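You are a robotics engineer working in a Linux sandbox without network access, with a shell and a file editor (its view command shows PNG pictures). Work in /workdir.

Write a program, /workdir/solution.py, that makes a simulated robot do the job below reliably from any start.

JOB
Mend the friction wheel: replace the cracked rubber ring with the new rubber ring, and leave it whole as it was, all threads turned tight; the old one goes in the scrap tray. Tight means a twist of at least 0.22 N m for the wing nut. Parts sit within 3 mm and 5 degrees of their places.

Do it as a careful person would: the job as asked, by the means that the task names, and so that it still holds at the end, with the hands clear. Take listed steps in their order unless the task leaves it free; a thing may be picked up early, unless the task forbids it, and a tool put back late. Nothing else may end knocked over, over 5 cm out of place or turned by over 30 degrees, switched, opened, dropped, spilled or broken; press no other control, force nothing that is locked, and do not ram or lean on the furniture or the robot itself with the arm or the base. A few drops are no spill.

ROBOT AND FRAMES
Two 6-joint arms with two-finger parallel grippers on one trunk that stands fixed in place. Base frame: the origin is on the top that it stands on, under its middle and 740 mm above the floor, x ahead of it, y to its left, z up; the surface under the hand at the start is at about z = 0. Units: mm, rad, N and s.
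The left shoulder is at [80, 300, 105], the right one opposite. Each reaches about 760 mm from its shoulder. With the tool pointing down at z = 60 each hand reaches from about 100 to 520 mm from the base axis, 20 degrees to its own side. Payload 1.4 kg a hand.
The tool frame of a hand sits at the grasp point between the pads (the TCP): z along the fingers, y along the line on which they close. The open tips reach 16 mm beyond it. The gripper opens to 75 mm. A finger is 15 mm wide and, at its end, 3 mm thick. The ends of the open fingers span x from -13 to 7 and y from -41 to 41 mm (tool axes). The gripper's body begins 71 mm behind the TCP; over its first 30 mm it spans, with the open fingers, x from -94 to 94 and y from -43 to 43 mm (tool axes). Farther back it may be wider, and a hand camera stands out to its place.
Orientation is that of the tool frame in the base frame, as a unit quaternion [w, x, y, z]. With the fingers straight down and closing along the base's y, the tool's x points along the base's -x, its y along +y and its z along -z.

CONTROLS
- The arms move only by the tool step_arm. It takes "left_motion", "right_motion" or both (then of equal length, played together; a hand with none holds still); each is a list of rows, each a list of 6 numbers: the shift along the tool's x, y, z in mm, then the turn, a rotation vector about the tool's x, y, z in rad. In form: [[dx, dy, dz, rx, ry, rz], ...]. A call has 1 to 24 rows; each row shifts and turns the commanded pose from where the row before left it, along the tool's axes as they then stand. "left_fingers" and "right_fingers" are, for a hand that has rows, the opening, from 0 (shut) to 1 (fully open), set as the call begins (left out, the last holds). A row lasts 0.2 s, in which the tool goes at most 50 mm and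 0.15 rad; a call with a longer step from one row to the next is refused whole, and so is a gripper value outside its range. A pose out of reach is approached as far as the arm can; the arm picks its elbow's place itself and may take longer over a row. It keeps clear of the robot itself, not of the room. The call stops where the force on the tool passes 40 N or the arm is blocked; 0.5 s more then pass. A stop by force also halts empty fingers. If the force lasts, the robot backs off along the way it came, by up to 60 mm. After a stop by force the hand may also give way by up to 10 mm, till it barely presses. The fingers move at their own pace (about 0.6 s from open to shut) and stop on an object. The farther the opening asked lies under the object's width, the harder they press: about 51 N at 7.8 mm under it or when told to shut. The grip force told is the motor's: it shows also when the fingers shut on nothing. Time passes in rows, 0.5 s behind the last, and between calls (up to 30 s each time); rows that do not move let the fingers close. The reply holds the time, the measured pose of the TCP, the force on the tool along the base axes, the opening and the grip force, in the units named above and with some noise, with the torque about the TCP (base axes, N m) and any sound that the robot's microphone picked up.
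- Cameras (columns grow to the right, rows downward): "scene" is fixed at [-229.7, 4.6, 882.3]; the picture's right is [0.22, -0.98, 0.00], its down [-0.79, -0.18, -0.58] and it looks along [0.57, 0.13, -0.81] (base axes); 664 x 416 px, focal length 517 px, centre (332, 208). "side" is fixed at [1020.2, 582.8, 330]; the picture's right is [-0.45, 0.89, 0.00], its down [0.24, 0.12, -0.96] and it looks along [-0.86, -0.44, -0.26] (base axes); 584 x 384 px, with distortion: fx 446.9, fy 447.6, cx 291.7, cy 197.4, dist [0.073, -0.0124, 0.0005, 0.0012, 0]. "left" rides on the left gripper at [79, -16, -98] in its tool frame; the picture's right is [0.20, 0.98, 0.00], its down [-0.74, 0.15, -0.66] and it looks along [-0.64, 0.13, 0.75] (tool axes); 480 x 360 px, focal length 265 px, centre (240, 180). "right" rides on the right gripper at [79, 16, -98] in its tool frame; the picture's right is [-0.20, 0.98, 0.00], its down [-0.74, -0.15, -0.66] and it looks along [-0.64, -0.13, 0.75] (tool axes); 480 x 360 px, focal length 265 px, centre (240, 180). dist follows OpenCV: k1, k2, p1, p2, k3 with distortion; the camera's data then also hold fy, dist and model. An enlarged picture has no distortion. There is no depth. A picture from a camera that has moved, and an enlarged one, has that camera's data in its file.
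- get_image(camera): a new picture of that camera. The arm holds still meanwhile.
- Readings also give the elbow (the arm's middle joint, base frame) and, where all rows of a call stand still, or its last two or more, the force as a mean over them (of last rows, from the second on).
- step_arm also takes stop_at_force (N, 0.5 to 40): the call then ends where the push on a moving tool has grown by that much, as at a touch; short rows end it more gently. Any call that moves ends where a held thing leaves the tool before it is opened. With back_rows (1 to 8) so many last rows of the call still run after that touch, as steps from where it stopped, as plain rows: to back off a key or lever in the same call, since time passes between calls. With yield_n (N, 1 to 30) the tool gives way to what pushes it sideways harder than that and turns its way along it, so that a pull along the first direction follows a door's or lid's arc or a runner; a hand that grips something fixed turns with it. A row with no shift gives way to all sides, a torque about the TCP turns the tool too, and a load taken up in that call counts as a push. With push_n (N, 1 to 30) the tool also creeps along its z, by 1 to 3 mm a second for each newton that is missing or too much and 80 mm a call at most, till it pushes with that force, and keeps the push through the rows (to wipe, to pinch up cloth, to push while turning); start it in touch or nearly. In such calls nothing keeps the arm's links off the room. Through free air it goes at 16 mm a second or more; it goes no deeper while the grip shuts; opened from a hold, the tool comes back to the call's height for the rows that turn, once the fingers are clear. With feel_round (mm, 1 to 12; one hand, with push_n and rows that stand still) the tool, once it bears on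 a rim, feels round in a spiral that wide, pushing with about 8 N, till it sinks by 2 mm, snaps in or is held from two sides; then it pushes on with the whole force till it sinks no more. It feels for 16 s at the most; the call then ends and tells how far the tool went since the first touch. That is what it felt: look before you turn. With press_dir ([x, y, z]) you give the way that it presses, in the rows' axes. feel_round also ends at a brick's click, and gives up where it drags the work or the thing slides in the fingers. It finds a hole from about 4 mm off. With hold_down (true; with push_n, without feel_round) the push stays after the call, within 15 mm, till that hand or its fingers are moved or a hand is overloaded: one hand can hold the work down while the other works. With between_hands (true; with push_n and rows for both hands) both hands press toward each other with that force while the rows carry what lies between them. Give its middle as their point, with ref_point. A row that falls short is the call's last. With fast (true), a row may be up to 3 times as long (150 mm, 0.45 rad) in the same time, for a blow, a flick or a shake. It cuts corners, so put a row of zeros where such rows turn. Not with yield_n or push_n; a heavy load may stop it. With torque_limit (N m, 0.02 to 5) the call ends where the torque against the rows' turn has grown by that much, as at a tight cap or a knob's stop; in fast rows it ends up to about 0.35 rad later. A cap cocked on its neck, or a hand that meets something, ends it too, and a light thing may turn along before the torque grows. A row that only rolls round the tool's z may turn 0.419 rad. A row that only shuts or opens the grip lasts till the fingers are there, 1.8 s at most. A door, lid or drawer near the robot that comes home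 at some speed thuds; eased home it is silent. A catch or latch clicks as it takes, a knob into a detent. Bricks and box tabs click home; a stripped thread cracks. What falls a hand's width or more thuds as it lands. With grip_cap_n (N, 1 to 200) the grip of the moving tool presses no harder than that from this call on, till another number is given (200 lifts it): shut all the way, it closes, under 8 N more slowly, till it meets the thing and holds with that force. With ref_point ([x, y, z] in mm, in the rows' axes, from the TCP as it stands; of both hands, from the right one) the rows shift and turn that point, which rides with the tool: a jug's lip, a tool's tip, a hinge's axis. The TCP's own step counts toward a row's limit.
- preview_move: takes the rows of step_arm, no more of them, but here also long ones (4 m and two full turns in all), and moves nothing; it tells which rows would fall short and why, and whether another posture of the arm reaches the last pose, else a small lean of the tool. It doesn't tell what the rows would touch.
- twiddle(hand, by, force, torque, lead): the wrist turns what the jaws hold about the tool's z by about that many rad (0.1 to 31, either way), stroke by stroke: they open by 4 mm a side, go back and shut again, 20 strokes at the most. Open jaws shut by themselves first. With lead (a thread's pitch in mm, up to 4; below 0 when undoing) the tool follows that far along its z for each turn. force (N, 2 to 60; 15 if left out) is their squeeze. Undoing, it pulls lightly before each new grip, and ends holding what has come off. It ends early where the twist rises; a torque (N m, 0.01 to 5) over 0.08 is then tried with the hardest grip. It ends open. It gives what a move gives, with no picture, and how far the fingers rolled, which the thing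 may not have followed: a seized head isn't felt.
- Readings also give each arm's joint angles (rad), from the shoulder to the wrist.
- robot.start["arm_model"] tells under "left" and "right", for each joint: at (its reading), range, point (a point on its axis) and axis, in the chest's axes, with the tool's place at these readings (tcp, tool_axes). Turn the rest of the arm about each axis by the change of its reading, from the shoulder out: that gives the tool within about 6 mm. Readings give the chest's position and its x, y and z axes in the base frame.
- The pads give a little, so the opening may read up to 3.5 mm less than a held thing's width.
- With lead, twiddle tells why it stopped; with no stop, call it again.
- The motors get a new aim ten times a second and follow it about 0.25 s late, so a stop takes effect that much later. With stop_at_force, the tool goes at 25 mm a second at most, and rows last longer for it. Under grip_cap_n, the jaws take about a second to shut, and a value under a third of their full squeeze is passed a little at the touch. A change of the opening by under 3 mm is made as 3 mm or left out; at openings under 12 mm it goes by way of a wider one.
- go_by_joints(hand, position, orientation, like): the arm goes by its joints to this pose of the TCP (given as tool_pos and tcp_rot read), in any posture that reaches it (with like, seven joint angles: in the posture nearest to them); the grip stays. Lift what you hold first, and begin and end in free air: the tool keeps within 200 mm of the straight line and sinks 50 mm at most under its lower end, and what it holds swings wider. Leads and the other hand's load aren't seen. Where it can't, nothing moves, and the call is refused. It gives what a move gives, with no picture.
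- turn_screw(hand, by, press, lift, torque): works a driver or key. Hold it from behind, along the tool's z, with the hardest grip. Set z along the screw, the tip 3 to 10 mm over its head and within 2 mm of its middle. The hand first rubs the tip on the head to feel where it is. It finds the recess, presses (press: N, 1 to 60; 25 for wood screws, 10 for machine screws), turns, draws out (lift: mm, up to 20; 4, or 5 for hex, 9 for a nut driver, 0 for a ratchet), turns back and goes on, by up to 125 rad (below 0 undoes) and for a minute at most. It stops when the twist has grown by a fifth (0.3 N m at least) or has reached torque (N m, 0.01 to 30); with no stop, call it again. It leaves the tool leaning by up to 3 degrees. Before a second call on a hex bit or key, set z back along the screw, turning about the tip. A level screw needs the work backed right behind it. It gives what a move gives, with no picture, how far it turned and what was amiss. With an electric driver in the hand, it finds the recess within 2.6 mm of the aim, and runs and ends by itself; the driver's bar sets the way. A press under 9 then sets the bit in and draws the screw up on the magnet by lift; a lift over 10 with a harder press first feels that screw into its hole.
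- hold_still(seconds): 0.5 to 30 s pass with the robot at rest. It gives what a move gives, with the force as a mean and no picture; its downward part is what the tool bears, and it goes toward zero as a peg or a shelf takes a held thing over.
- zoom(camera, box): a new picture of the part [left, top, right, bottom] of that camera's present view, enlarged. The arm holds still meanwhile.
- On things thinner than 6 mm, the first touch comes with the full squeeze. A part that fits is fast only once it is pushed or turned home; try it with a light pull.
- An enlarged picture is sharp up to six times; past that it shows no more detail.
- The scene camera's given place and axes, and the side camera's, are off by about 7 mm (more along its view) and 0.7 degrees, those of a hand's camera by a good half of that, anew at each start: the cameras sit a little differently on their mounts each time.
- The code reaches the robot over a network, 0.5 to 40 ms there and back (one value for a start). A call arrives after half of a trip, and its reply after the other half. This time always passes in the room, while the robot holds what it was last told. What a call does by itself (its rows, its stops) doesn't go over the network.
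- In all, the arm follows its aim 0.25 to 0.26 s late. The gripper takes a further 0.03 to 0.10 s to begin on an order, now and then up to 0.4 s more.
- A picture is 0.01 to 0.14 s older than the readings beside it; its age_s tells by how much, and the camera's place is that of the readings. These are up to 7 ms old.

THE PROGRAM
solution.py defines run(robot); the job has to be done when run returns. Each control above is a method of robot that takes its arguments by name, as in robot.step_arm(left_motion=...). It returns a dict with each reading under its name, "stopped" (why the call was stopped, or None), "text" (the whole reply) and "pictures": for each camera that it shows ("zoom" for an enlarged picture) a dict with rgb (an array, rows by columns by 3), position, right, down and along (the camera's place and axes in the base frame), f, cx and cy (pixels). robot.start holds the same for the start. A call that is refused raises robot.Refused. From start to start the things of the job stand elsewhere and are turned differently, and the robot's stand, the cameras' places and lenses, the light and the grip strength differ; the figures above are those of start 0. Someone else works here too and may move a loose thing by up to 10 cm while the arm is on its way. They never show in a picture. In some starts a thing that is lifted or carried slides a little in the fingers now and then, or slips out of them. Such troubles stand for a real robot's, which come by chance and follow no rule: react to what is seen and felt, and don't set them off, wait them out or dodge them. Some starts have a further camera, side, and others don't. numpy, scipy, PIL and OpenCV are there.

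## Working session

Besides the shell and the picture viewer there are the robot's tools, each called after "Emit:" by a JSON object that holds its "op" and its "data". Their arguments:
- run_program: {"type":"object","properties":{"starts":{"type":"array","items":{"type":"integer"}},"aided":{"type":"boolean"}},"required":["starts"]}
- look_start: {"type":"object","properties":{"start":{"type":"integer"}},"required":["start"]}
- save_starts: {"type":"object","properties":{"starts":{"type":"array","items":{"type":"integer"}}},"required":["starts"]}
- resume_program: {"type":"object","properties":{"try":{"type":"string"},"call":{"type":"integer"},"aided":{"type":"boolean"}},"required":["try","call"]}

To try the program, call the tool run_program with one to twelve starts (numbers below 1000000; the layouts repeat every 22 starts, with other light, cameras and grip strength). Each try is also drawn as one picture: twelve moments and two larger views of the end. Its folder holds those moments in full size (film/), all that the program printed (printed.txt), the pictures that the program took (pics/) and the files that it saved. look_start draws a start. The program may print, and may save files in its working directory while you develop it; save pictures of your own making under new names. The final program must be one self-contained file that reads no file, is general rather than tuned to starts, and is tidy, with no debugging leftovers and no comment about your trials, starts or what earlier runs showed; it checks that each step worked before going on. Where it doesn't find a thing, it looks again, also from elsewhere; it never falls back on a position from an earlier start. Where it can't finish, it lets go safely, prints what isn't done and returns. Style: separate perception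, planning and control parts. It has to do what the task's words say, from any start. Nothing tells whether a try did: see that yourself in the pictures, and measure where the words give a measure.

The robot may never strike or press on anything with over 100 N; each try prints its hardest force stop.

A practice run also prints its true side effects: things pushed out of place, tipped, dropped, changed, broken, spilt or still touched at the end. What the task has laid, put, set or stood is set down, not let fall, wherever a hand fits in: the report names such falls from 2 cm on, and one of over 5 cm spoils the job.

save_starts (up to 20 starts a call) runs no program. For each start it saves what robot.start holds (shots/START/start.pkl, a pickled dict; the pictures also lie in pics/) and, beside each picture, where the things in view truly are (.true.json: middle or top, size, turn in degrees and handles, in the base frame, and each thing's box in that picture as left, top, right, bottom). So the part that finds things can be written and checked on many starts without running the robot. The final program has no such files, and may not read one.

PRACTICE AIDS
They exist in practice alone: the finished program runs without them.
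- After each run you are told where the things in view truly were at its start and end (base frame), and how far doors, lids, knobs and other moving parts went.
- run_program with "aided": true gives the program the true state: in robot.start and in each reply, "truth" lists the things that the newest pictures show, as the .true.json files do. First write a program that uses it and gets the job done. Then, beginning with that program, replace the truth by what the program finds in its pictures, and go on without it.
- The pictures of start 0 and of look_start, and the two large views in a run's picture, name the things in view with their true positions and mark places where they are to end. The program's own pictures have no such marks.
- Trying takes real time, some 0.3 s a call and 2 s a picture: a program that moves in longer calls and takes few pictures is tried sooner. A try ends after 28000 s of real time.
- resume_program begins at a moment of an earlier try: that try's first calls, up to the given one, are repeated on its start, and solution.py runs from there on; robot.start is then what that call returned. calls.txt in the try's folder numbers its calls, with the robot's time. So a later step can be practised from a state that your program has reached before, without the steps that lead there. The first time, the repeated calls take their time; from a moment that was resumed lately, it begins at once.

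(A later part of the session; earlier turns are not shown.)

```bash
cd /workdir; cat src/p2.py; cat src/p3.py | head -200
```

```text
# --------------------------------------------------------------------------------------
# Planning: the arm's kinematics
# --------------------------------------------------------------------------------------

JOINTS = [0, 1, 3, 4, 5, 6]
ELBOW, PITCH_JOINTS, LEAST_BEND = 2, slice(1, 4), 0.3


class Kinematics:
    """Where an arm's six joints put its tool, and how to set them for a pose."""

    def __init__(self, model, chest):
        self.axes = np.array(model["axis"])[JOINTS] @ chest[:3, :3].T
        self.axes /= np.linalg.norm(self.axes, axis=1, keepdims=True)
        self.points = apply(chest, np.array(model["point"])[JOINTS])
        self.rest, self.limits = np.array(model["at"])[JOINTS], np.array(model["range"])[JOINTS]
        self.limits[ELBOW, 0] = LEAST_BEND
        self.tool = chest @ frame(orthonormal(np.array(model["tool_axes"]).T), model["tcp"])
        self.shoulder = at_height(self.points[0], 0)

    def azimuth(self, point):
        return np.arctan2(point[1] - self.shoulder[1], point[0] - self.shoulder[0])

    def forward_with_slopes(self, angles):
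        pose, axes, points = np.eye(4), [], []
        for axis, point, angle in zip(self.axes, self.points, angles - self.rest):
            axes.append(pose[:3, :3] @ axis)
            points.append(apply(pose, point))
            rotation = turn(axis * angle)
            pose = pose @ frame(rotation, point - rotation @ point)
        pose = pose @ self.tool
        return pose, np.c_[np.cross(axes, pose[:3, 3] - points), axes].T

    def forward(self, angles):
        return self.forward_with_slopes(angles)[0]

    def inverse(self, target, angles=None):
        """The angles for a pose, whatever their limits; None beyond the arm's length."""
        if angles is None:
            azimuth = self.azimuth(target[:3, 3])
            angles = self.rest + np.array([azimuth, 0, 0, 0, 0, wrap(heading_of(target) - azimuth)]) * self.axes[:, 2]
        weights = np.array([1, 1, 1, 200, 200, 200.0])
        for _ in range(30):
            pose, slopes = self.forward_with_slopes(angles)
            error = weights * np.r_[target[:3, 3] - pose[:3, 3], cv2.Rodrigues(target[:3, :3] @ pose[:3, :3].T)[0][:, 0]]
            if np.linalg.norm(error) < 0.01:
                return angles
            slopes = weights[:, None] * slopes
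            change = np.linalg.solve(slopes.T @ slopes + 4 * np.eye(6), slopes.T @ error)
            angles = angles + change * min(1, 0.4 / np.abs(change).max())
        return None

    def allows(self, angles, margin):
        return angles is not None and np.all(np.abs(angles - self.limits.mean(1)) < np.ptp(self.limits, axis=1) / 2 - margin)

    def leaning(self, target, lean):
        """This pose with its fingers leaning away from the shoulder."""
        axis = direction(self.azimuth(target[:3, 3]) - np.pi / 2)
        return frame(turn(lean * axis) @ target[:3, :3], target[:3, 3])


def straight_path(kinematics, start, target, pivot, pace, swing):
    """Tool poses that take a point of the tool along a straight line and keep the wrist within its range."""
    ends = np.array([apply(start, pivot), apply(target, pivot)])
    rolls = [wrap(heading_of(pose) - kinematics.azimuth(end)) for pose, end in zip((start, target), ends)]
    leans = [spin(-heading_of(pose)) @ pose for pose in (start, target)]
    tilt = to_step(invert(leans[0]) @ leans[1])[3:]

    def pose_at(part):
        point = ends[0] + part * (ends[1] - ends[0])
        heading = kinematics.azimuth(point) + rolls[0] + part * (rolls[1] - rolls[0])
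        rotation = turn([0, 0, heading]) @ leans[0][:3, :3] @ turn(part * tilt)
        return frame(rotation, point - rotation @ pivot)

    samples = [pose_at(part) for part in np.linspace(0, 1, 9)]
    steps = np.array([to_step(invert(first) @ second) for first, second in zip(samples, samples[1:])])
    longest = max(np.linalg.norm(steps[:, :3], axis=1).max() / pace, np.linalg.norm(steps[:, 3:], axis=1).max() / swing)
    count = max(1, int(np.ceil(8 * longest - 0.01)))
    return [pose_at(part / count) for part in range(1, count + 1)]


def joint_rows(kinematics, start, target):
    """The rows from one set of angles to another, so many that only the last joint moves fast."""
    count = max(1, int(np.ceil(np.abs(target - start)[:-1].max() / 0.13)))
    poses = [kinematics.forward(angles) for angles in np.linspace(start, target, count + 1)]
    steps = np.array([to_step(invert(first) @ second) for first, second in zip(poses, poses[1:])])
    return np.where(np.abs(steps) < [0.02] * 3 + [1e-4] * 3, 0.0, steps).tolist()


def viewpoint(kinematics, place, height=220.0):
    """A tool pose in easy reach whose camera, at up to this height, sees a place clear of the fingers."""
    azimuth, distance = kinematics.azimuth(place), np.clip(apart(place, kinematics.shoulder), 180, 800)
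    for height in np.arange(height, 190, -20):
        for lean in np.arange(0, 0.7, 0.05):
            tool = tool_down([0, 0, 0], azimuth, lean)
            eye = kinematics.shoulder + (distance - height * np.tan(0.5 + lean)) * direction(azimuth) + [0, 0, height]
            tool = shift(*(eye - apply(tool, [79, 0, -98]))) @ tool
            angles = kinematics.inverse(tool) if (tool[:3, 3] - kinematics.shoulder) @ direction(azimuth) > 120 else None
            if kinematics.allows(angles, 0.05) and angles[ELBOW] > 0.8:
                return tool
    return tool


def lookouts(kinematics):
    """Tool poses near the shoulder that between them look over the arm's part of the table."""
    inwards = -np.sign(kinematics.shoulder[1])
    return [tool_down(kinematics.shoulder + 200 * direction(inwards * azimuth) + [0, 0, 170], inwards * (azimuth + roll), 0.15)
            for azimuth, roll in ((-0.1, -0.8), (0.0, 0.0), (0.6, 0.0), (0.8, 0.5))]


# --------------------------------------------------------------------------------------
# Planning: room on the table, and grasps
# --------------------------------------------------------------------------------------

NUTS = ["nut 1", "nut 2", "nut 3"]
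RADII = {"wheel": RING_R, "old ring": RING_R, "new ring": RING_R, "plate": PLATE_R, "plate's place": PLATE_R,
         **dict.fromkeys(NUTS, WING_R)}
# The upright solids of each thing: middle, inner and outer radius, and top.
SOLIDS = {"wheel": [((0, 0), -1, DISC_R, DISC_TOP)] + [(stud[:2], -1, 10, STUD_TOP) for stud in STUDS],
          "tray": [((0, 0), 92, TRAY_HALF, TRAY_RIM)], "plate": [((0, 0), -1, PLATE_R, PLATE_H), ((0, 0), -1, HUB_R, HUB_TOP)],
          **dict.fromkeys(RING_MASKS, [((0, 0), 60, RING_R, RING_H)]), **dict.fromkeys(NUTS, [((0, 0), -1, WING_R, 2 * NUT_H)])}
HAND_POINTS, HAND_R = np.array([(55, 0, -85), (-55, 0, -85), (-45, 0, -200)]), 50.0
MAST_R = 50.0
GRIP_HEIGHT = TIP + 3
RING_OPENING = 34.0


class Table:
    """The known things, and the cells of the grid that are seen to hold nothing tall."""

    def __init__(self, shoulders):
        self.things = {}
        self.low = np.any([apart(GRID, shoulder) < 150 for shoulder in shoulders], 0)

    def note(self, picture):
        self.low |= from_above(picture, "table", 0)

    def place(self, name, pose):
        self.things[name] = pose
        self.low |= self.distance(name, GRID) < 25

    def position(self, name):
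        return self.things[name][:3, 3]

    def distance(self, name, points):
        if name == "tray":
            return np.abs(apply(invert(self.things[name]), points)[..., :2]).max(-1) - TRAY_HALF
        return apart(points, self.position(name)) - RADII[name]

    def room(self, points, but):
        """How far these points are from the known things."""
        return np.min([self.distance(name, points) for name in self.things if name not in but], 0)

    def lies_free(self, name):
        """Whether a thing lies level on the bare table, clear of the others."""
        pose = self.things[name]
        return pose[2, 3] < 12 and tilt_of(pose) < 0.08 and self.room(pose[:3, 3], [name]) > RADII[name] + 8

    def finger_room(self, points, but):
        """How far sideways the nearest of these points is from anything that stands higher than it."""
        rooms = [np.inf]
        for name in self.things.keys() & SOLIDS.keys() - {but}:
            local = apply(invert(self.things[name]), points)
            for middle, inner, outer, top in SOLIDS[name]:
                radii = np.linalg.norm(local[local[:, 2] < top - 4, :2] - middle, np.inf if name == "tray" else 2, axis=1)
                rooms.extend(np.maximum(inner - radii, radii - outer))
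        return min(rooms)

    def clearance(self, ignored):
        """For each cell, how far it is from any unseen patch that is wider than so many cells."""
        low = cv2.morphologyEx(self.low.astype(np.uint8), cv2.MORPH_CLOSE, np.ones((ignored, ignored), np.uint8))
        return np.minimum(CELL * cv2.distanceTransform(low, cv2.DIST_L2, 5), apart(GRID, [0, 0]) - MAST_R)

    def headroom(self):
        return self.clearance(15)

    def parking_place(self, name, near, shoulders, reach):
        """The free place for a thing that lies nearest to a point and within reach of these shoulders."""
        room, footing, headroom = self.room(GRID, [name]) - RADII[name], self.clearance(7) - RADII[name], self.headroom()
        distances = np.array([apart(GRID, shoulder) for shoulder in shoulders])
        for squeeze in (0, 10, 20):
            free = (room > 37 - squeeze) & (footing > 30 - squeeze) & (headroom > 125 - squeeze)
            free &= (distances.min(0) > 205 - squeeze) & (distances.max(0) < reach + squeeze)
            if free.any():
                return GRID[free][apart(GRID[free], near).argmin()]
        return None


def cells(points):
    indices = np.round((np.asarray(points) - GRID[0, 0])[..., :2] / CELL).astype(int)
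    return tuple(np.clip(indices, 0, np.array(GRID.shape[:2]) - 1).T)


def finger_points(opening):
    """Points on the outer faces of the fingers, in the tool's frame."""
    return np.array([(x, side * (opening / 2 + y), z) for side in (-1, 1)
                     for x, y, z in ((6, 2, 16), (-5, 2, 16), (-15, 2, 5), (-25, 2, -8), (6, 7, -8), (-38, 2, -30), (10, 11, -27))])


def grip_from_above(part, heading, height=GRIP_HEIGHT):
    """The tool pose that is square on a nut or on the plate's hub."""
    return facing(part, heading) @ tool_down([0, 0, height], 0.0)


def ring_in_hand(lean, side):
    """A ring's pose in the tool's frame when its wall is gripped on this side."""
    tool = tool_down(np.zeros(3), 0.0, lean)
    return invert(shift(*([0, side * RING_WALL_R, RING_H / 2 + 1] - 10 * tool[:3, 2])) @ tool)


Choice = namedtuple("Choice", "cost pose")


def best_ring_turn(arm, table, name, place, held):
    """Of the turns of a held ring at a place, the reachable one that leaves the hand the most room."""
    headroom, choices = table.headroom(), []
    for roll in np.radians(np.arange(-90, 91, 10)):
        pose = facing(place, arm.azimuth(place[:3, 3]) + roll)
        tool = pose @ invert(held)
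        room = table.finger_room(apply(tool, finger_points(RING_OPENING)), name)
        overhead = np.clip(HAND_R + 50 - headroom[cells(apply(tool, HAND_POINTS))], 0, None).mean()
        choices.append(Choice(10 * abs(roll) + 2 * max(0, 25 - room) + 10 * max(0, -room) + overhead, pose))
    for choice in sorted(choices, key=lambda choice: choice.cost):
        if all(arm.solve(shift(z=rise) @ choice.pose @ invert(held), margin=0.03) is not None for rise in (45, -8)):
            return choice
    return Choice(np.inf, None)


def plan_ring_move(arm, table, name, source, target):
    """The grasp that suits both places best, with the ring's turn at the source; None if there is none."""
    best_cost, best = np.inf, None
    for lean in (0.0, 0.15, 0.3, 0.45, 0.55, 0.65, 0.72):
        for side in (-1, 1):
            held = ring_in_hand(lean, side)
            if 40 * lean < best_cost:
                pick, put = (best_ring_turn(arm, table, name, place, held) for place in (source, target))
                if 40 * lean + pick.cost + put.cost < best_cost:
                    best_cost, best = 40 * lean + pick.cost + put.cost, (held, pick.pose)
                    DEBUG.plan = (lean, side, round(pick.cost), round(put.cost))  # dev
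    return best

# --------------------------------------------------------------------------------------
# Control: one arm with its camera
# --------------------------------------------------------------------------------------

TRAVEL_HEIGHT = 100.0
EMPTY_OPENING = 6.0


class Failed(Exception):
    """A step that could not be done."""


class Missed(Exception):
    """A step that went amiss and is worth another look and try."""


class Slipped(Missed):
    """A part has left the fingers at about this pose."""

    def __init__(self, name, pose):
        super().__init__(f"the {name} slipped out of the fingers")
        self.name, self.pose = name, pose


class Link:
    """The robot and its latest readings."""

    def __init__(self, robot):
        self.robot, self.start, self.readings = robot, robot.start, robot.start

    def call(self, control, **arguments):
        reply = getattr(self.robot, control)(**arguments)
        DEBUG.log.append((control, arguments, reply))  # dev
        if "left_tool_pos" in reply:
            self.readings = reply
        return reply


class Arm:
    """Poses here are the readings put right by what the hand's camera has seen.

    While the hand carries a thing, holds is its name and load is its pose in the tool's frame.
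    The wrist meets its stop before the readings tell; spare_lean is the turn that is kept in hand for that.
    """

    def __init__(self, link, side):
        self.link, self.side = link, side
        start, first = link.start, link.start["pictures"][side]
        self.kinematics = Kinematics(start["arm_model"][side], frame(np.array(start["chest axes"]).T, start["chest position"]))
        self.balance = colour_balance(first["rgb"])
        self.lens = {key: first[key] for key in ("f", "cx", "cy", "right", "down", "along", "position")} | {"rgb": None}
        self.picture_size = np.array(first["rgb"].shape[1::-1])
        self.camera = invert(self.read_pose) @ Picture(first, self.balance).pose
        self.offsets, self.correction, self.spare_lean = np.zeros(6), np.eye(4), 0.05
        self.commanded = self.reached
        self.holds, self.load = None, np.eye(4)

    def reading(self, name):
        return self.link.readings[f"{self.side}_{name}"]

    @property
    def angles(self):
        return np.array(self.reading("joint angles"))[JOINTS]

    @property
    def read_pose(self):
        w, x, y, z = self.reading("tcp_rot")
        return frame(Rotation.from_quat([x, y, z, w]).as_matrix(), self.reading("tool_pos"))

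    @property
    def reached(self):
        return self.kinematics.inverse(self.read_pose, self.angles)

    @property
    def pose(self):
        return self.correction @ self.kinematics.forward(self.reached + self.offsets)

    @property
    def aim(self):
        return self.correction @ self.kinematics.forward(self.commanded + self.offsets)

    @property
    def position(self):
        return self.pose[:3, 3]

    @property
    def opening(self):
        return self.reading("opening")

    @property
    def twist(self):
        """The torque that resists a clockwise turn."""
        return self.reading("wrist_torque")[2]

    @property  # dev
    def force(self):  # dev
        return np.array(self.reading("contact_force"))  # dev

    def azimuth(self, point):
        return self.kinematics.azimuth(point)

    def look(self, about=None, size=0.0):
        """A picture of the hand's camera, enlarged to so many mm round a point if one is given."""
        pose = self.pose
        if about is None:
            raw = self.link.call("get_image", camera=self.side)["pictures"][self.side]
        else:
            view = Picture(self.lens, self.balance, pose @ self.camera)
            share = np.clip(2 * view.focal * size / apply(invert(view.pose), about)[2] / self.picture_size[1], 1 / 6, 1)
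            extent = share * self.picture_size / 2
            middle = np.clip(view.project(about), extent, self.picture_size - extent)
            box = [int(round(value)) for value in (*(middle - extent), *(middle + extent))]
            raw = self.link.call("zoom", camera=self.side, box=box)["pictures"]["zoom"]
        DEBUG.notes.append((len(DEBUG.log) - 1, pose @ self.camera, pose, self.opening, self.balance))  # dev
        return Picture(raw, self.balance, pose @ self.camera, gripper_hulls(pose, self.opening))

    def solve(self, target, angles=None, margin=0.01):
        """The angles to command for a pose, or None if it is out of reach."""
        kinematics = self.kinematics
        angles = kinematics.inverse(invert(self.correction) @ target, None if angles is None else angles + self.offsets)
        if angles is None or not kinematics.allows(angles - self.offsets, margin):
            return None
        angles = angles - self.offsets
        strained = kinematics.inverse(kinematics.leaning(kinematics.forward(angles), -self.spare_lean), angles)
        return angles if kinematics.allows(strained, 0.0) else None

    def solve_leaning(self, target, angles):
        """As solve, but the tool may lean outwards as little as the reach asks."""
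        for lean in np.r_[np.arange(0, 0.15, 0.015), np.arange(0.15, 0.8, 0.05)]:
            solved = self.solve(self.kinematics.leaning(target, lean), angles)
            if solved is not None:
                return solved
        raise Failed(f"the {self.side} arm can't reach {target[:3, 3].round()}")

    def follow(self, poses, opening=None, **options):
        """Plays one row a pose; returns why the robot stopped early, if it did."""
        rows, angles = [], self.commanded
        for pose in poses:
            previous, angles = angles, self.solve_leaning(pose, angles)
            rows += joint_rows(self.kinematics, previous, angles)
        if opening is not None:
            options[f"{self.side}_fingers"] = float(np.clip(opening / FULL_OPENING, 0, 1))
        stopped = None
        for first in range(0, len(rows), 24):
            reply = self.link.call("step_arm", **{f"{self.side}_motion": rows[first:first + 24]}, **options)
            stopped = reply["stopped"] or ("out of reach" if "out of reach" in reply["text"] else None)
            if DEBUG.extra() and 'torque grew' not in (stopped or ''): DEBUG.p('TEXT', DEBUG.extra(), self.opening)  # dev
            if stopped:
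                break
        self.commanded = self.reached if stopped else angles
        if self.holds and (self.opening < EMPTY_OPENING or "left the tool" in (stopped or "")):
            slip, self.holds = Slipped(self.holds, self.pose @ self.load), None
            DEBUG.p('SLIP', slip.name, DEBUG.desc(slip.pose), DEBUG.nut(self) if 'nut' in slip.name else DEBUG.truth(slip.name))  # dev
            raise slip
        return stopped

    def line(self, start, target, pace=30.0, swing=0.12):
        pivot = self.load[:3, 3] if self.holds else np.zeros(3)
        return straight_path(self.kinematics, start, target, pivot, pace, swing)

    def move(self, target, pace=30.0, rest=1, swing=0.12, **options):
        return self.follow(self.line(self.aim, target, pace, swing) + [target] * rest, **options)

    def trim(self, gain=0.6):
        """In free air, takes the lag of the soft joints into the next command."""
        self.commanded = self.commanded + gain * (self.reached - self.commanded)

    def settle(self, target, tolerance=0.7, tries=4):
        gain = 0.8
        for _ in range(tries):
            before = self.position
            if np.linalg.norm(before - target[:3, 3]) < tolerance:
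                return
            self.trim(gain)
            self.move(target, rest=0)
            gain = 1.5 if np.linalg.norm(self.position - before) < 0.4 else 0.8

    def rise(self, height=TRAVEL_HEIGHT):
        if self.position[2] < height - 5:
            self.move(shift(z=height - self.aim[2, 3]) @ self.aim, pace=15)
            self.trim()

    def travel(self, target, opening=None, roughly=False):
        """Goes up, across and down to a pose in free air; roughly, as far as the arm gets."""
        self.rise()
        above = shift(z=max(0, TRAVEL_HEIGHT - target[2, 3])) @ target
        poses = self.line(self.aim, above) + [above]
        if target[2, 3] < TRAVEL_HEIGHT:
            poses += self.line(above, target, 20) + [target]
        stopped = self.follow(poses, None if self.holds else opening)
        if stopped and not roughly:
            raise Missed(f"the arm was held up: {stopped}")
        self.trim()

    def lower(self, target, beyond=20.0):
        """Goes down on a pose until something bears the tool; returns how far above the pose that was."""
        heights, aim = [self.position[2]], target
        for height in np.arange(self.aim[2, 3] - target[2, 3], -beyond, -3.5)[1:]:
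            aim = shift(*at_height(target[:3, 3] - self.position, 0) / 2) @ aim
```

```bash
cd /workdir; cat src/p3.py | tail -n +201
```

```text
            self.move(shift(z=height) @ aim, rest=0)
            heights.append(self.position[2])
            if len(heights) > 3 and heights[-3] - heights[-1] < 1.5:
                return heights[-1] - target[2, 3]
        return -np.inf

    def grasp(self, name, part, width):
        """Shuts the fingers on a thing of this width that lies at this pose."""
        opening = self.opening
        self.follow([self.aim] * 3, opening=0)
        if abs(self.opening - width) > 3.5:
            self.release(opening)
            raise Missed(f"the fingers didn't meet the {name}")
        self.holds, self.load = name, invert(self.pose) @ part

    def lift(self):
        """Raises the thing in the hand gently from where it lies, then up and level."""
        self.move(shift(z=30) @ self.aim, pace=7, rest=0)
        held = self.aim @ self.load
        self.move(self.holding_at(flat(at_height(held[:3, 3], max(held[2, 3], TRAVEL_HEIGHT - GRIP_HEIGHT)), yaw_of(held))), pace=15)
        self.trim()

    def holding_at(self, pose):
        """The tool pose that puts the load at this pose."""
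        return pose @ invert(self.load)

    def refit_load(self, fit, picture):
        seen = fit(picture, self.pose @ self.load)
        DEBUG.p('refit', None if seen is None else to_step(invert(self.pose @ self.load) @ seen) * [1, 1, 1, 57, 57, 57])  # dev
        if seen is not None:
            self.load = invert(self.pose) @ seen

    def release(self, opening):
        self.holds = None
        self.follow([self.aim] * 2, opening)
        self.commanded = self.reached

    def retreat(self):
        """Draws the hand back, high above its own side of the table."""
        self.travel(tool_down(self.kinematics.shoulder + [200, 0, 130], 0.0))
        self.travel(tool_down(self.kinematics.shoulder + [200, 0, 260], 0.0, 0.6))

    def calibrate_camera(self):
        """Finds where the camera sits on the hand from its view of the fingers."""
        for azimuth in np.array([0.0, 0.45, 0.9]) * -np.sign(self.kinematics.shoulder[1]):
            self.travel(tool_down(self.kinematics.shoulder + 205 * direction(azimuth) + [0, 0, 120], azimuth), FULL_OPENING)
            picture = self.look(self.position, 42)
            picture.hulls = []
            fit = fit_outlines(picture, self.pose, finger_outlines(self.opening), [24, 14, 8, 4, 2], [6] * 3 + [0.002] * 3)
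            DEBUG.p('camera', fit.support, fit.seen, (invert(fit.pose) @ picture.pose)[:3, 3])  # dev
            if fit.holds(0.6) and fit.support.min() >= 3:
                self.camera = invert(fit.pose) @ picture.pose
                return
        raise Failed(f"the {self.side} camera shows its fingers too poorly")

    def calibrate_joints(self, sightings, wheel):
        """Finds the joints' offsets that make all sightings show one level wheel; returns its pose."""
        camera = self.camera

        def unpack(x):
            place = flat(at_height(wheel[:3, 3], 0) + x[6:9] * [10, 10, 2], yaw_of(wheel) + x[9] * 0.1)
            return x[:6] * 0.05, place, frame(turn(x[10:] * 0.007), np.zeros(3)) @ camera

        def misfit(x):
            offsets, place, mount = unpack(x)
            errors = [to_step(invert(self.kinematics.forward(angles + offsets)) @ place @ invert(mount @ seen))
                      for angles, seen in sightings]
            return np.r_[(np.array(errors) / [0.5, 0.5, 0.5, 0.004, 0.004, 0.004]).ravel(), x]

        result = least_squares(misfit, np.zeros(13), loss="soft_l1", f_scale=2.0)
        self.offsets, place, self.camera = unpack(result.x)
        drift = np.mean([self.kinematics.forward(angles) - self.kinematics.forward(angles + self.offsets) for angles, _ in sightings], 0)
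        self.correction = shift(*drift[:2, 3], -place[2, 3])
        self.spare_lean = max(0.0, 0.55 * self.offsets[PITCH_JOINTS].sum())
        DEBUG.p('offsets', np.degrees(self.offsets), place[:3, 3], np.degrees(yaw_of(place)), 'rms', result.fun[:-13].reshape(-1, 6).std(0))  # dev
        return self.correction @ place


# --------------------------------------------------------------------------------------
# Control: turning a wing nut on its stud
# --------------------------------------------------------------------------------------

NUT_WIDTH, NUT_OPENING = 14.7, 30.0
ROLL_LIMIT = np.radians(110)
TIGHT_TWIST = 0.52


class Wrench:
    """Works a nut in half turns. Rolls count from the arm's azimuth, heights are those of the nut's underside."""

    def __init__(self, arm, name, stud, height):
        self.arm, self.name, self.stud, self.height = arm, name, stud, height
        self.azimuth = arm.azimuth(stud)

    @property
    def roll(self):
        return wrap(heading_of(self.arm.aim) - self.azimuth)

    @property
    def nut(self):
        return flat(self.stud + [0, 0, self.height])

    def grip(self, roll, rise=0.0):
        """The fingers reach as low on the nut as the plate lets them."""
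        return grip_from_above(self.nut, self.azimuth + roll, GRIP_HEIGHT + rise - min(self.height - NUT_SEAT, 2.5))

    def engage(self, near):
        """Looks how the wings stand and brings the open fingers down beside them, at a roll near this one."""
        arm = self.arm
        arm.release(NUT_OPENING)
        arm.travel(self.grip(near, 34))
        for _ in range(2):
            yaw = wing_yaw(arm.look(apply(self.nut, [0, 0, NUT_H]), 25), self.nut, "goldness")
            DEBUG.p('wings', np.degrees(yaw), DEBUG.nut(arm))  # dev
            roll = near + wrap(yaw - self.azimuth - near, np.pi)
            arm.move(self.grip(roll, 27))
            arm.trim()
        arm.move(self.grip(roll), pace=8)
        arm.settle(self.grip(roll), 1.5)

    def regrip(self, roll):
        """Lets go, rolls over the wings and comes down beside them."""
        above, turned, down = self.grip(self.roll, 32), self.grip(roll, 32), self.grip(roll)
        poses = [self.arm.aim] * 2 + [above] * 2 + self.arm.line(above, turned, swing=0.4) + [turned, self.grip(roll, 12), down]
        self.arm.follow(poses, NUT_OPENING, fast=True)
        DEBUG.state(self.arm, 'regrip', down[:3, 3], quiet=True)  # dev
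        if np.linalg.norm(self.arm.position - down[:3, 3]) > 6.5:
            raise Missed(f"the fingers came down on {self.name}")
        self.arm.trim()

    def stroke(self, roll, swing, pull=0.0, **options):
        """Shuts the fingers and turns, with a pull at the end if one is asked."""
        start = self.roll
        poses = [self.arm.aim] * 2 + self.arm.line(self.grip(start), self.grip(roll), swing=swing)
        stopped = self.arm.follow(poses + [self.grip(roll, pull)] * (2 if pull else 0), 0, fast=True, **options)
        DEBUG.state(self.arm, 'stroke %.1f' % self.height, self.grip(0.0)[:3, 3], quiet=True)  # dev
        if abs(self.arm.opening - NUT_WIDTH) > 3.5:
            raise Missed(f"the fingers lost {self.name}")
        self.height = np.clip(self.height + PITCH * (self.roll - start) / (2 * np.pi), NUT_SEAT, STUD_TOP - 1.5)
        return stopped

    def comes_away(self):
        """Whether the nut, which is being pulled, follows a further pull."""
        for pull, rise in ((0, 5.5), (30, 15)):
            if pull:
                self.arm.move(self.grip(self.roll, pull))
            if self.arm.position[2] < self.grip(0.0)[2, 3] + rise:
                return False
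        return True

    def undo(self):
        """Turns the nut until it comes away in the fingers."""
        self.engage(-0.3)
        self.stroke(ROLL_LIMIT, 0.14, pull=16)
        for _ in range(30):
            if self.comes_away():
                self.arm.holds, self.arm.load = self.name, invert(self.grip(0.0)) @ facing(self.nut, self.azimuth)
                return
            self.regrip(-np.pi / 2)
            self.stroke(np.pi / 2, 0.38, pull=16)
        raise Failed(f"{self.name} doesn't come off")

    def tighten(self):
        """From fingers beside the wings, turns the nut down until it is tight."""
        resisting = False
        for _ in range(80):
            if self.roll < (-ROLL_LIMIT if resisting else 0.05 - np.pi / 2):
                self.regrip(self.roll + np.pi)
            if resisting:
                self.stroke(self.roll - 0.06, 0.14)
                if self.arm.twist > TIGHT_TWIST:
                    return
                resisting = self.arm.twist > 0.18
            else:
                swing = 0.3 if self.height > NUT_SEAT + 1.5 else 0.14
                resisting = bool(self.stroke(-np.pi / 2, swing, torque_limit=0.22)) or self.arm.twist > 0.18
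        raise Failed(f"{self.name} doesn't get tight")
```

```bash
cd /workdir; cat src/p4.py
```

```text
# --------------------------------------------------------------------------------------
# The job
# --------------------------------------------------------------------------------------

# Offsets to try in turn when a part comes to rest on a stud instead of going over it.
NEAR_MISSES = [np.zeros(3)] + [radius * direction(angle) for radius in (1.6, 3.0) for angle in np.radians([0, 180, 60, 240, 120, 300])]
HUB_WIDTH, HUB_OPENING = 26.5, 45.0


class Job:
    def __init__(self, robot):
        self.link = Link(robot)
        self.arm, self.helper = Arm(self.link, "left"), Arm(self.link, "right")
        self.shoulders = [self.arm.kinematics.shoulder, self.helper.kinematics.shoulder]
        self.table = Table(self.shoulders)
        self.scene_balance = colour_balance(robot.start["pictures"]["scene"]["rgb"])
        self.first_scene = Picture(robot.start["pictures"]["scene"], self.scene_balance)
        self.studs, self.threaded = {}, {}

    @property
    def wheel(self):
        return self.table.things["wheel"]

    def steps(self):
        return [("find the wheel", self.get_ready), ("find the tray", self.survey), ("find the new ring", self.fetch_new_ring),
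                ("find room for the clamp plate", self.reserve_room),
                *[(f"take off {nut}", partial(self.take_off_nut, nut)) for nut in NUTS],
                ("take off the clamp plate", self.take_off_plate),
                ("lay the cracked ring in the scrap tray", self.scrap_old_ring),
                ("seat the new ring", self.seat_new_ring),
                ("put the clamp plate back", self.seat_plate),
                *[(f"screw {nut} back on", partial(self.screw_on_nut, nut)) for nut in NUTS],
                *[(f"check that {nut} is tight", partial(self.screw_on_nut, nut)) for nut in NUTS],
                ("check the mended wheel", self.inspect)]

    def attempt(self, step, tries=6):
        for left in reversed(range(tries)):
            try:
                return step()
            except Missed as miss:
                DEBUG.p('MISSED', miss)  # dev
                if isinstance(miss, Slipped):
                    self.table.place(miss.name, flat(at_height(miss.pose[:3, 3], 0)))
                if not left:
                    raise Failed(str(miss))

    # Looking

    def look(self, arm):
        """A picture of the table, past what the hand holds."""
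        picture = arm.look()
        if arm.holds in RING_MASKS:
            picture.hulls += ring_hulls(arm.pose @ arm.load)
        self.table.note(picture)
        return picture

    def scene(self):
        return Picture(self.link.call("get_image", camera="scene")["pictures"]["scene"], self.scene_balance)

    def viewpoints(self, arm, name):
        """Where to look for a thing: where it last was, where the scene camera spots it, then all round."""
        if name in self.table.things:
            yield viewpoint(arm.kinematics, self.table.position(name), FINDERS[name].height)
        for take_picture in (lambda: self.first_scene, self.scene)[name in self.table.things:]:
            spot = FINDERS[name].spot(take_picture())
            if spot.score > 0.06:
                yield viewpoint(arm.kinematics, spot.pose[:3, 3], FINDERS[name].height)
        yield from lookouts(arm.kinematics)

    def locate(self, arm, name):
        """Finds a thing with a hand's camera."""
        finder = FINDERS[name]
        for view in self.viewpoints(arm, name):
            arm.travel(view, FULL_OPENING, roughly=True)
            picture = self.look(arm)
            spot = finder.spot(picture)
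            better = viewpoint(arm.kinematics, spot.pose[:3, 3], finder.height)
            if spot.score > 0.1 and apart(better[:3, 3], view[:3, 3]) > 35:
                arm.travel(better, roughly=True)
                picture = self.look(arm)
                spot = finder.spot(picture)
            near = spot.pose if spot.score > 0.1 else self.table.things.get(name)
            pose = None if near is None else finder.find(picture, near)
            DEBUG.p('locate', name, '%.2f' % spot.score, DEBUG.desc(pose), DEBUG.truth(name))  # dev
            if pose is not None:
                self.table.place(name, pose)
                return pose
        raise Missed(f"the {name} is nowhere to be seen")

    def locate_nut(self, name):
        """Finds a nut that stands on the table, at its place or near it."""
        arm, place = self.arm, self.table.position(name)
        others = [self.table.position(other) for other in NUTS if other != name and other in self.table.things]
        for roll in (0.0, 1.2, -1.2):
            heading = arm.azimuth(place) + roll
            arm.travel(grip_from_above(flat(place), heading, 55), NUT_OPENING)
            nut = find_nut(arm.look(place + [0, 0, NUT_H], 35), place, 20, others)
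            DEBUG.p('locate', name, DEBUG.desc(nut), DEBUG.nut(arm))  # dev
            if nut is not None:
                self.table.place(name, nut)
                return nut
            arm.travel(grip_from_above(flat(place + 30 * direction(heading)), heading, 130), FULL_OPENING)
            spot = spot_nut(self.look(arm), self.table.position(name), 130, others)
            DEBUG.p('spot', name, spot)  # dev
            if spot.score > 0.15:
                place = spot.pose[:3, 3]
        raise Missed(f"{name} is nowhere to be seen")

    # Getting ready

    def get_ready(self):
        """Chooses the arm that is nearer to the wheel and calibrates it on views of the wheel."""
        spot = spot_wheel(self.first_scene)
        if spot.score < 0.1:
            self.arm.retreat()
            self.helper.retreat()
            spot = spot_wheel(self.scene())
        self.arm, self.helper = sorted((self.arm, self.helper), key=lambda arm: apart(arm.kinematics.shoulder, spot.pose[:3, 3]))
        arm, sightings = self.arm, []
        self.helper.retreat()
        arm.calibrate_camera()
        wheel = self.locate(arm, "wheel")
        centre = wheel[:3, 3]
        for roll, height, lean in ((0, 105, 0), (0.9, 102, 0), (1.7, 102, 0), (0, 115, 0.3), (-0.9, 102, 0), (-1.7, 102, 0)):
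            arm.move(tool_down(centre + [0, 0, height], arm.azimuth(centre) + roll, lean), rest=2, opening=30)
            picture = arm.look(centre + [0, 0, NUT_SEAT], 85)
            seen = find_wheel(picture, spot_wheel(picture).pose)
            DEBUG.p('wheel', DEBUG.desc(seen))  # dev
            if seen is not None:
                seen = facing(seen, yaw_of(wheel) + wrap(yaw_of(seen) - yaw_of(wheel), 2 * np.pi / 3))
                sightings.append((arm.reached, invert(picture.pose) @ seen))
        if len(sightings) < 4:
            raise Missed("the wheel shows too poorly")
        self.table = Table(self.shoulders)
        self.table.place("wheel", arm.calibrate_joints(sightings, wheel))
        self.table.place("old ring", self.wheel @ shift(z=DISC_TOP))
        self.table.place("plate", self.wheel @ shift(z=PLATE_SEAT))

    def survey(self):
        self.table.note(self.first_scene)
        self.locate(self.arm, "tray")
        for view in lookouts(self.arm.kinematics):
            self.arm.travel(view, FULL_OPENING, roughly=True)
            self.look(self.arm)

    def fetch_new_ring(self):
        """Finds the new ring; if it lies before the other arm, that one brings it nearer."""
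        arm, helper, name = self.arm, self.helper, "new ring"
        if not helper.holds:
            try:
                ring = self.locate(arm, name)
                if apart(ring[:3, 3], helper.position) > 170 and apart(ring[:3, 3], arm.kinematics.shoulder) < 560:
                    return ring
            except Missed:
                self.table.things.pop(name, None)
            arm.retreat()
            helper.calibrate_camera()
            self.pick_ring(helper, name, self.locate(helper, name), flat(self.handover_place(name)))
        place = flat(self.handover_place(name))
        self.put_ring(helper, name, place, 20)
        helper.retreat()
        return self.locate(arm, name)

    def handover_place(self, name):
        return self.free_place(name, np.mean(self.shoulders, 0) + [150, 0, 0], self.shoulders, 480)

    # Setting things down

    def free_place(self, name, near, shoulders, reach):
        place = self.table.parking_place(name, near, shoulders, reach)
        if place is None:
            raise Failed(f"there is no room on the table for the {name}")
        return place

    def reserve_room(self):
        place = self.free_place("plate", self.wheel[:3, 3], [self.arm.kinematics.shoulder], 370)
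        self.table.place("plate's place", flat(place))

    def park(self, name, opening):
        """Sets the thing in the hand down on a free part of the table."""
        arm = self.arm
        held = arm.pose @ arm.load
        place = self.free_place(name, held[:3, 3], [arm.kinematics.shoulder], 370)
        pose = flat(place, yaw_of(held) + arm.azimuth(place) - heading_of(arm.pose))
        self.table.place(name, pose)
        arm.travel(shift(z=18) @ arm.holding_at(pose))
        gap = arm.lower(arm.holding_at(pose))
        DEBUG.state(arm, 'park %s gap %.1f' % (name, gap), name=name)  # dev
        if abs(gap) > 10:
            self.table.low &= self.table.distance(name, GRID) > 0
            raise Missed(f"the {name} didn't come to rest on the table")
        self.table.place(name, shift(z=gap) @ pose)
        arm.release(opening)

    # Taking the wheel apart

    def take_off_nut(self, name):
        arm = self.arm
        if name not in self.studs:
            self.studs[name] = self.sight_stud(NUTS.index(name))
            self.threaded[name] = Wrench(arm, name, self.studs[name], NUT_SEAT)
        if name in self.threaded:
            self.threaded[name].undo()
            DEBUG.state(arm, 'off at %.1f' % self.threaded[name].height, name=name)  # dev
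            del self.threaded[name]
        if arm.holds:
            arm.rise()
            arm.refit_load(fit_held_nut, arm.look(apply(arm.pose, [0, 0, 12]), 20))
            self.park(name, NUT_OPENING)
        self.locate_nut(name)

    def sight_stud(self, index):
        """The place of a stud as it is seen from the posture that works its nut."""
        arm, stud = self.arm, apply(self.wheel, STUDS[index])
        arm.travel(grip_from_above(flat(stud), arm.azimuth(stud), TRAVEL_HEIGHT), NUT_OPENING)
        picture = arm.look(apply(self.wheel, [0, 0, NUT_SEAT]), 85)
        fit = fit_outlines(picture, self.wheel, wheel_outlines(range(index, 3)), [8, 4, 2], [3, 3, 3, 0.01, 0.01, 0.01])
        DEBUG.p('stud', fit.support, fit.seen, apply(fit.pose, STUDS[index]) - stud)  # dev
        return apply(fit.pose, STUDS[index]) if fit.holds() else stud

    def pick_plate(self, plate):
        arm = self.arm
        grip = grip_from_above(plate, arm.azimuth(plate[:3, 3]), PLATE_H + GRIP_HEIGHT)
        arm.travel(grip @ shift(z=-25), HUB_OPENING)
        plate = fit_plate(arm.look(), plate)
        DEBUG.p('close', DEBUG.desc(plate), DEBUG.truth('plate'))  # dev
        if plate is None:
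            raise Missed("the plate isn't where it was")
        grip = grip_from_above(plate, heading_of(grip), PLATE_H + GRIP_HEIGHT)
        arm.move(grip, pace=10)
        arm.settle(grip, 1.0)
        arm.grasp("plate", plate, HUB_WIDTH)
        arm.lift()
        DEBUG.state(arm, 'plate up', name='plate')  # dev

    def take_off_plate(self):
        arm = self.arm
        self.table.things.pop("plate's place", None)
        if not arm.holds:
            plate = self.locate(arm, "plate")
            if self.table.lies_free("plate"):
                return
            self.pick_plate(plate)
        arm.refit_load(fit_plate, arm.look())
        self.park("plate", HUB_OPENING)
        self.locate(arm, "plate")
        if not self.table.lies_free("plate"):
            raise Missed("the plate doesn't lie free on the table")

    # The rings

    def pick_ring(self, arm, name, ring, target):
        """Takes a ring by its wall, in a grasp that suits the target."""
        plan = plan_ring_move(arm, self.table, name, ring, target)
        if plan is None:
            raise Failed(f"the {arm.side} arm can't take the {name} to its place")
        held, ring = plan
        DEBUG.p('plan', name, DEBUG.plan, 'roll %.0f' % np.degrees(wrap(yaw_of(ring) - arm.azimuth(ring[:3, 3]))))  # dev
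        arm.travel(ring @ shift(z=35) @ invert(held), RING_OPENING)
        seen = fit_ring(arm.look(), ring, RING_MASKS[name])
        DEBUG.p('close', DEBUG.desc(seen), DEBUG.truth(name))  # dev
        if seen is None:
            raise Missed(f"the {name} isn't where it was")
        ring = facing(seen, yaw_of(ring))
        grip = ring @ invert(held)
        arm.move(grip, pace=10)
        arm.settle(grip, 1.2)
        arm.grasp(name, ring, RING_H)
        away = at_height(ring[:3, 3] - self.wheel[:3, 3], 0)
        overlap = 2 * RING_R + 8 - np.linalg.norm(away)
        if ring[2, 3] < RING_H / 2 and overlap > 0:
            arm.move(shift(*at_height(away * overlap / np.linalg.norm(away), 6)) @ grip, pace=6)
        arm.lift()
        DEBUG.state(arm, 'ring up', name=name)  # dev

    def put_ring(self, arm, name, place, slack=10):
        """Sets the ring in the hand down; it may meet its place so many mm too high or too low."""
        put = best_ring_turn(arm, self.table, name, place, arm.load).pose
        if put is None:
            raise Failed(f"the {arm.side} arm can't bring the {name} to its place")
        arm.travel(shift(z=40) @ arm.holding_at(put))
        arm.refit_load(partial(fit_ring, mask=RING_MASKS[name]), arm.look())
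        arm.settle(shift(z=34) @ arm.holding_at(put), 1.0)
        gap = arm.lower(arm.holding_at(put), slack + 10)
        DEBUG.state(arm, 'put %s gap %.1f' % (name, gap), name=name)  # dev
        if abs(gap) > slack:
            raise Missed(f"the {name} didn't go down into its place")
        self.table.place(name, shift(z=gap) @ put)
        arm.release(RING_H + 12)
        arm.rise()

    def tray_floor(self):
        return self.locate(self.arm, "tray") @ shift(z=TRAY_FLOOR)

    def ring_lies_at(self, name, place, slack):
        """Looks whether a ring lies level at a place, within so many mm to the side."""
        off = invert(place) @ self.locate(self.arm, name)
        DEBUG.p('lies at', to_step(off)[:3], np.degrees(tilt_of(off)))  # dev
        return np.abs(off[:2, 3]).max() < slack and abs(off[2, 3]) < 10 and tilt_of(off) < 0.08

    def scrap_old_ring(self):
        arm, name = self.arm, "old ring"
        if not arm.holds:
            floor = self.tray_floor()
            if self.ring_lies_at(name, floor, 28):
                return
            self.pick_ring(arm, name, self.table.things[name], floor)
        self.put_ring(arm, name, self.tray_floor(), 14)
        if not self.ring_lies_at(name, self.tray_floor(), 28):
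            raise Missed("the cracked ring doesn't lie in the tray")

    def seat_new_ring(self):
        arm, name, seat = self.arm, "new ring", self.wheel @ shift(z=DISC_TOP)
        if not arm.holds:
            self.pick_ring(arm, name, self.fetch_new_ring(), seat)
        self.put_ring(arm, name, seat)
        if not self.ring_lies_at(name, seat, 3.5):
            raise Missed("the new ring doesn't sit true")

    # Putting the wheel together

    def seat_plate(self):
        arm = self.arm
        if not arm.holds:
            self.pick_plate(self.locate(arm, "plate"))
        for offset in NEAR_MISSES:
            seats = [shift(*offset) @ self.wheel @ shift(z=PLATE_SEAT) @ spin(angle) for angle in STUD_ANGLES]
            seat = min(seats, key=lambda seat: abs(wrap(heading_of(arm.holding_at(seat)) - arm.azimuth(seat[:3, 3]))))
            (arm.move if offset.any() else arm.travel)(shift(z=24) @ arm.holding_at(seat))
            arm.refit_load(fit_plate, arm.look())
            arm.settle(shift(z=18) @ arm.holding_at(seat))
            gap = arm.lower(arm.holding_at(seat))
            DEBUG.state(arm, 'plate gap %.1f' % gap, name='plate')  # dev
            if abs(gap) < 4:
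                self.table.place("plate", seat)
                arm.release(HUB_OPENING)
                return
        raise Missed("the plate doesn't go over the studs")

    def pick_nut(self, name):
        arm, nut = self.arm, self.locate_nut(name)
        azimuth = arm.azimuth(nut[:3, 3])
        arm.move(grip_from_above(nut, azimuth + wrap(yaw_of(nut) - azimuth, np.pi), GRIP_HEIGHT + 24))
        arm.trim()
        nut = find_nut(arm.look(apply(nut, [0, 0, NUT_H]), 25), nut[:3, 3], 8)
        DEBUG.p('close', DEBUG.desc(nut), DEBUG.nut(arm))  # dev
        if nut is None:
            raise Missed(f"{name} isn't where it was")
        nut = facing(nut, heading_of(arm.aim) + wrap(yaw_of(nut) - heading_of(arm.aim), np.pi))
        grip = grip_from_above(nut, yaw_of(nut), GRIP_HEIGHT - 1)
        arm.move(grip, pace=8)
        arm.settle(grip)
        arm.grasp(name, nut, NUT_WIDTH)

    def start_nut(self, name):
        """Sets the nut in the hand on its stud and turns it until a pull shows that the thread has caught."""
        arm, stud = self.arm, self.studs[name]
        azimuth = arm.azimuth(stud)

        def holding(place, height, roll):
            return arm.holding_at(flat(place + [0, 0, height], azimuth + roll))

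        arm.travel(holding(stud, STUD_TOP + 26, ROLL_LIMIT))
        for offset in NEAR_MISSES:
            arm.refit_load(fit_held_nut, arm.look(apply(arm.pose, [0, 0, 12]), 20))
            place = stud
            for _ in range(2):
                arm.settle(holding(place + offset, STUD_TOP + 26, ROLL_LIMIT), 1.0, 2)
                seen = fit_stud(arm.look(place + [0, 0, STUD_TOP], 30), place)
                DEBUG.p('stud', None if seen is None else seen - stud)  # dev
                place = place if seen is None else seen
            place = place + offset
            arm.move(holding(place, STUD_TOP + 5, ROLL_LIMIT), pace=10)
            arm.settle(holding(place, STUD_TOP + 4, ROLL_LIMIT), 0.6)
            gap = arm.lower(holding(place, STUD_TOP, ROLL_LIMIT))
            DEBUG.state(arm, 'nut gap %.1f' % gap, place + [0, 0, STUD_TOP + GRIP_HEIGHT], name=name)  # dev
            arm.move(holding(place, STUD_TOP + gap - 8, -np.pi / 2), swing=0.14, rest=0)
            rest = arm.position[2]
            arm.move(shift(z=18) @ arm.aim)
            DEBUG.state(arm, 'pull %.1f' % (arm.position[2] - rest), place + [0, 0, STUD_TOP + GRIP_HEIGHT], name=name)  # dev
            if arm.position[2] < rest + 3:
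                arm.holds = None
                return
            arm.move(holding(stud, STUD_TOP + 26, -np.pi / 2), rest=0)
            arm.move(holding(stud, STUD_TOP + 26, ROLL_LIMIT))
        raise Missed(f"{name} doesn't take the thread")

    def screw_on_nut(self, name):
        arm = self.arm
        if name in self.threaded:
            self.threaded[name].engage(0.3)
        else:
            if not arm.holds:
                self.pick_nut(name)
            self.start_nut(name)
            self.threaded[name] = Wrench(arm, name, self.studs[name], STUD_TOP - 2.8)
            self.table.place(name, self.threaded[name].nut)
        wrench = self.threaded[name]
        wrench.tighten()
        DEBUG.state(arm, 'tight at %.1f' % wrench.height, name=name)  # dev
        if wrench.height > NUT_SEAT + 2.5:
            wrench.undo()
            del self.threaded[name]
            raise Missed(f"{name} jams before it is down")
        wrench.height = NUT_SEAT
        arm.release(NUT_OPENING)

    def inspect(self):
        self.arm.travel(viewpoint(self.arm.kinematics, self.wheel[:3, 3]), FULL_OPENING)
        fit = fit_outlines(self.arm.look(), self.wheel, wheel_outlines(range(3)), [6, 3, 2], [3, 3, 3, 0.02, 0.02, 0.02])
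        DEBUG.p('inspect', fit.support, fit.seen, to_step(invert(self.wheel) @ fit.pose))  # dev
        if not fit.holds() or fit.support[3:].min() < 8:
            raise Failed("the wheel doesn't look whole")

    def let_go(self):
        """Sets down what a hand still holds, and draws the hands back."""
        for arm in (self.arm, self.helper):
            if arm.holds:
                arm.lower(shift(z=-(arm.pose @ arm.load)[2, 3]) @ arm.pose)
            arm.release(max(arm.opening, min(arm.opening + 15, HUB_OPENING)))
            arm.retreat()


def run(robot):
    job = Job(robot)
    steps = job.steps()
    steps = DEBUG.begin(job, steps)  # dev
    try:
        while steps:
            DEBUG.step(job, steps)  # dev
            job.attempt(steps[0][1])
            steps.pop(0)
    except (Failed, robot.Refused) as failure:
        print(f"Stopped, as {failure}. Not done: {'; '.join(name for name, _ in steps)}.")
        DEBUG.p('FAILED', failure)  # dev
    try:
        job.attempt(job.let_go)
    except (Failed, robot.Refused) as failure:
        print(f"The hands are not clear, as {failure}.")
```

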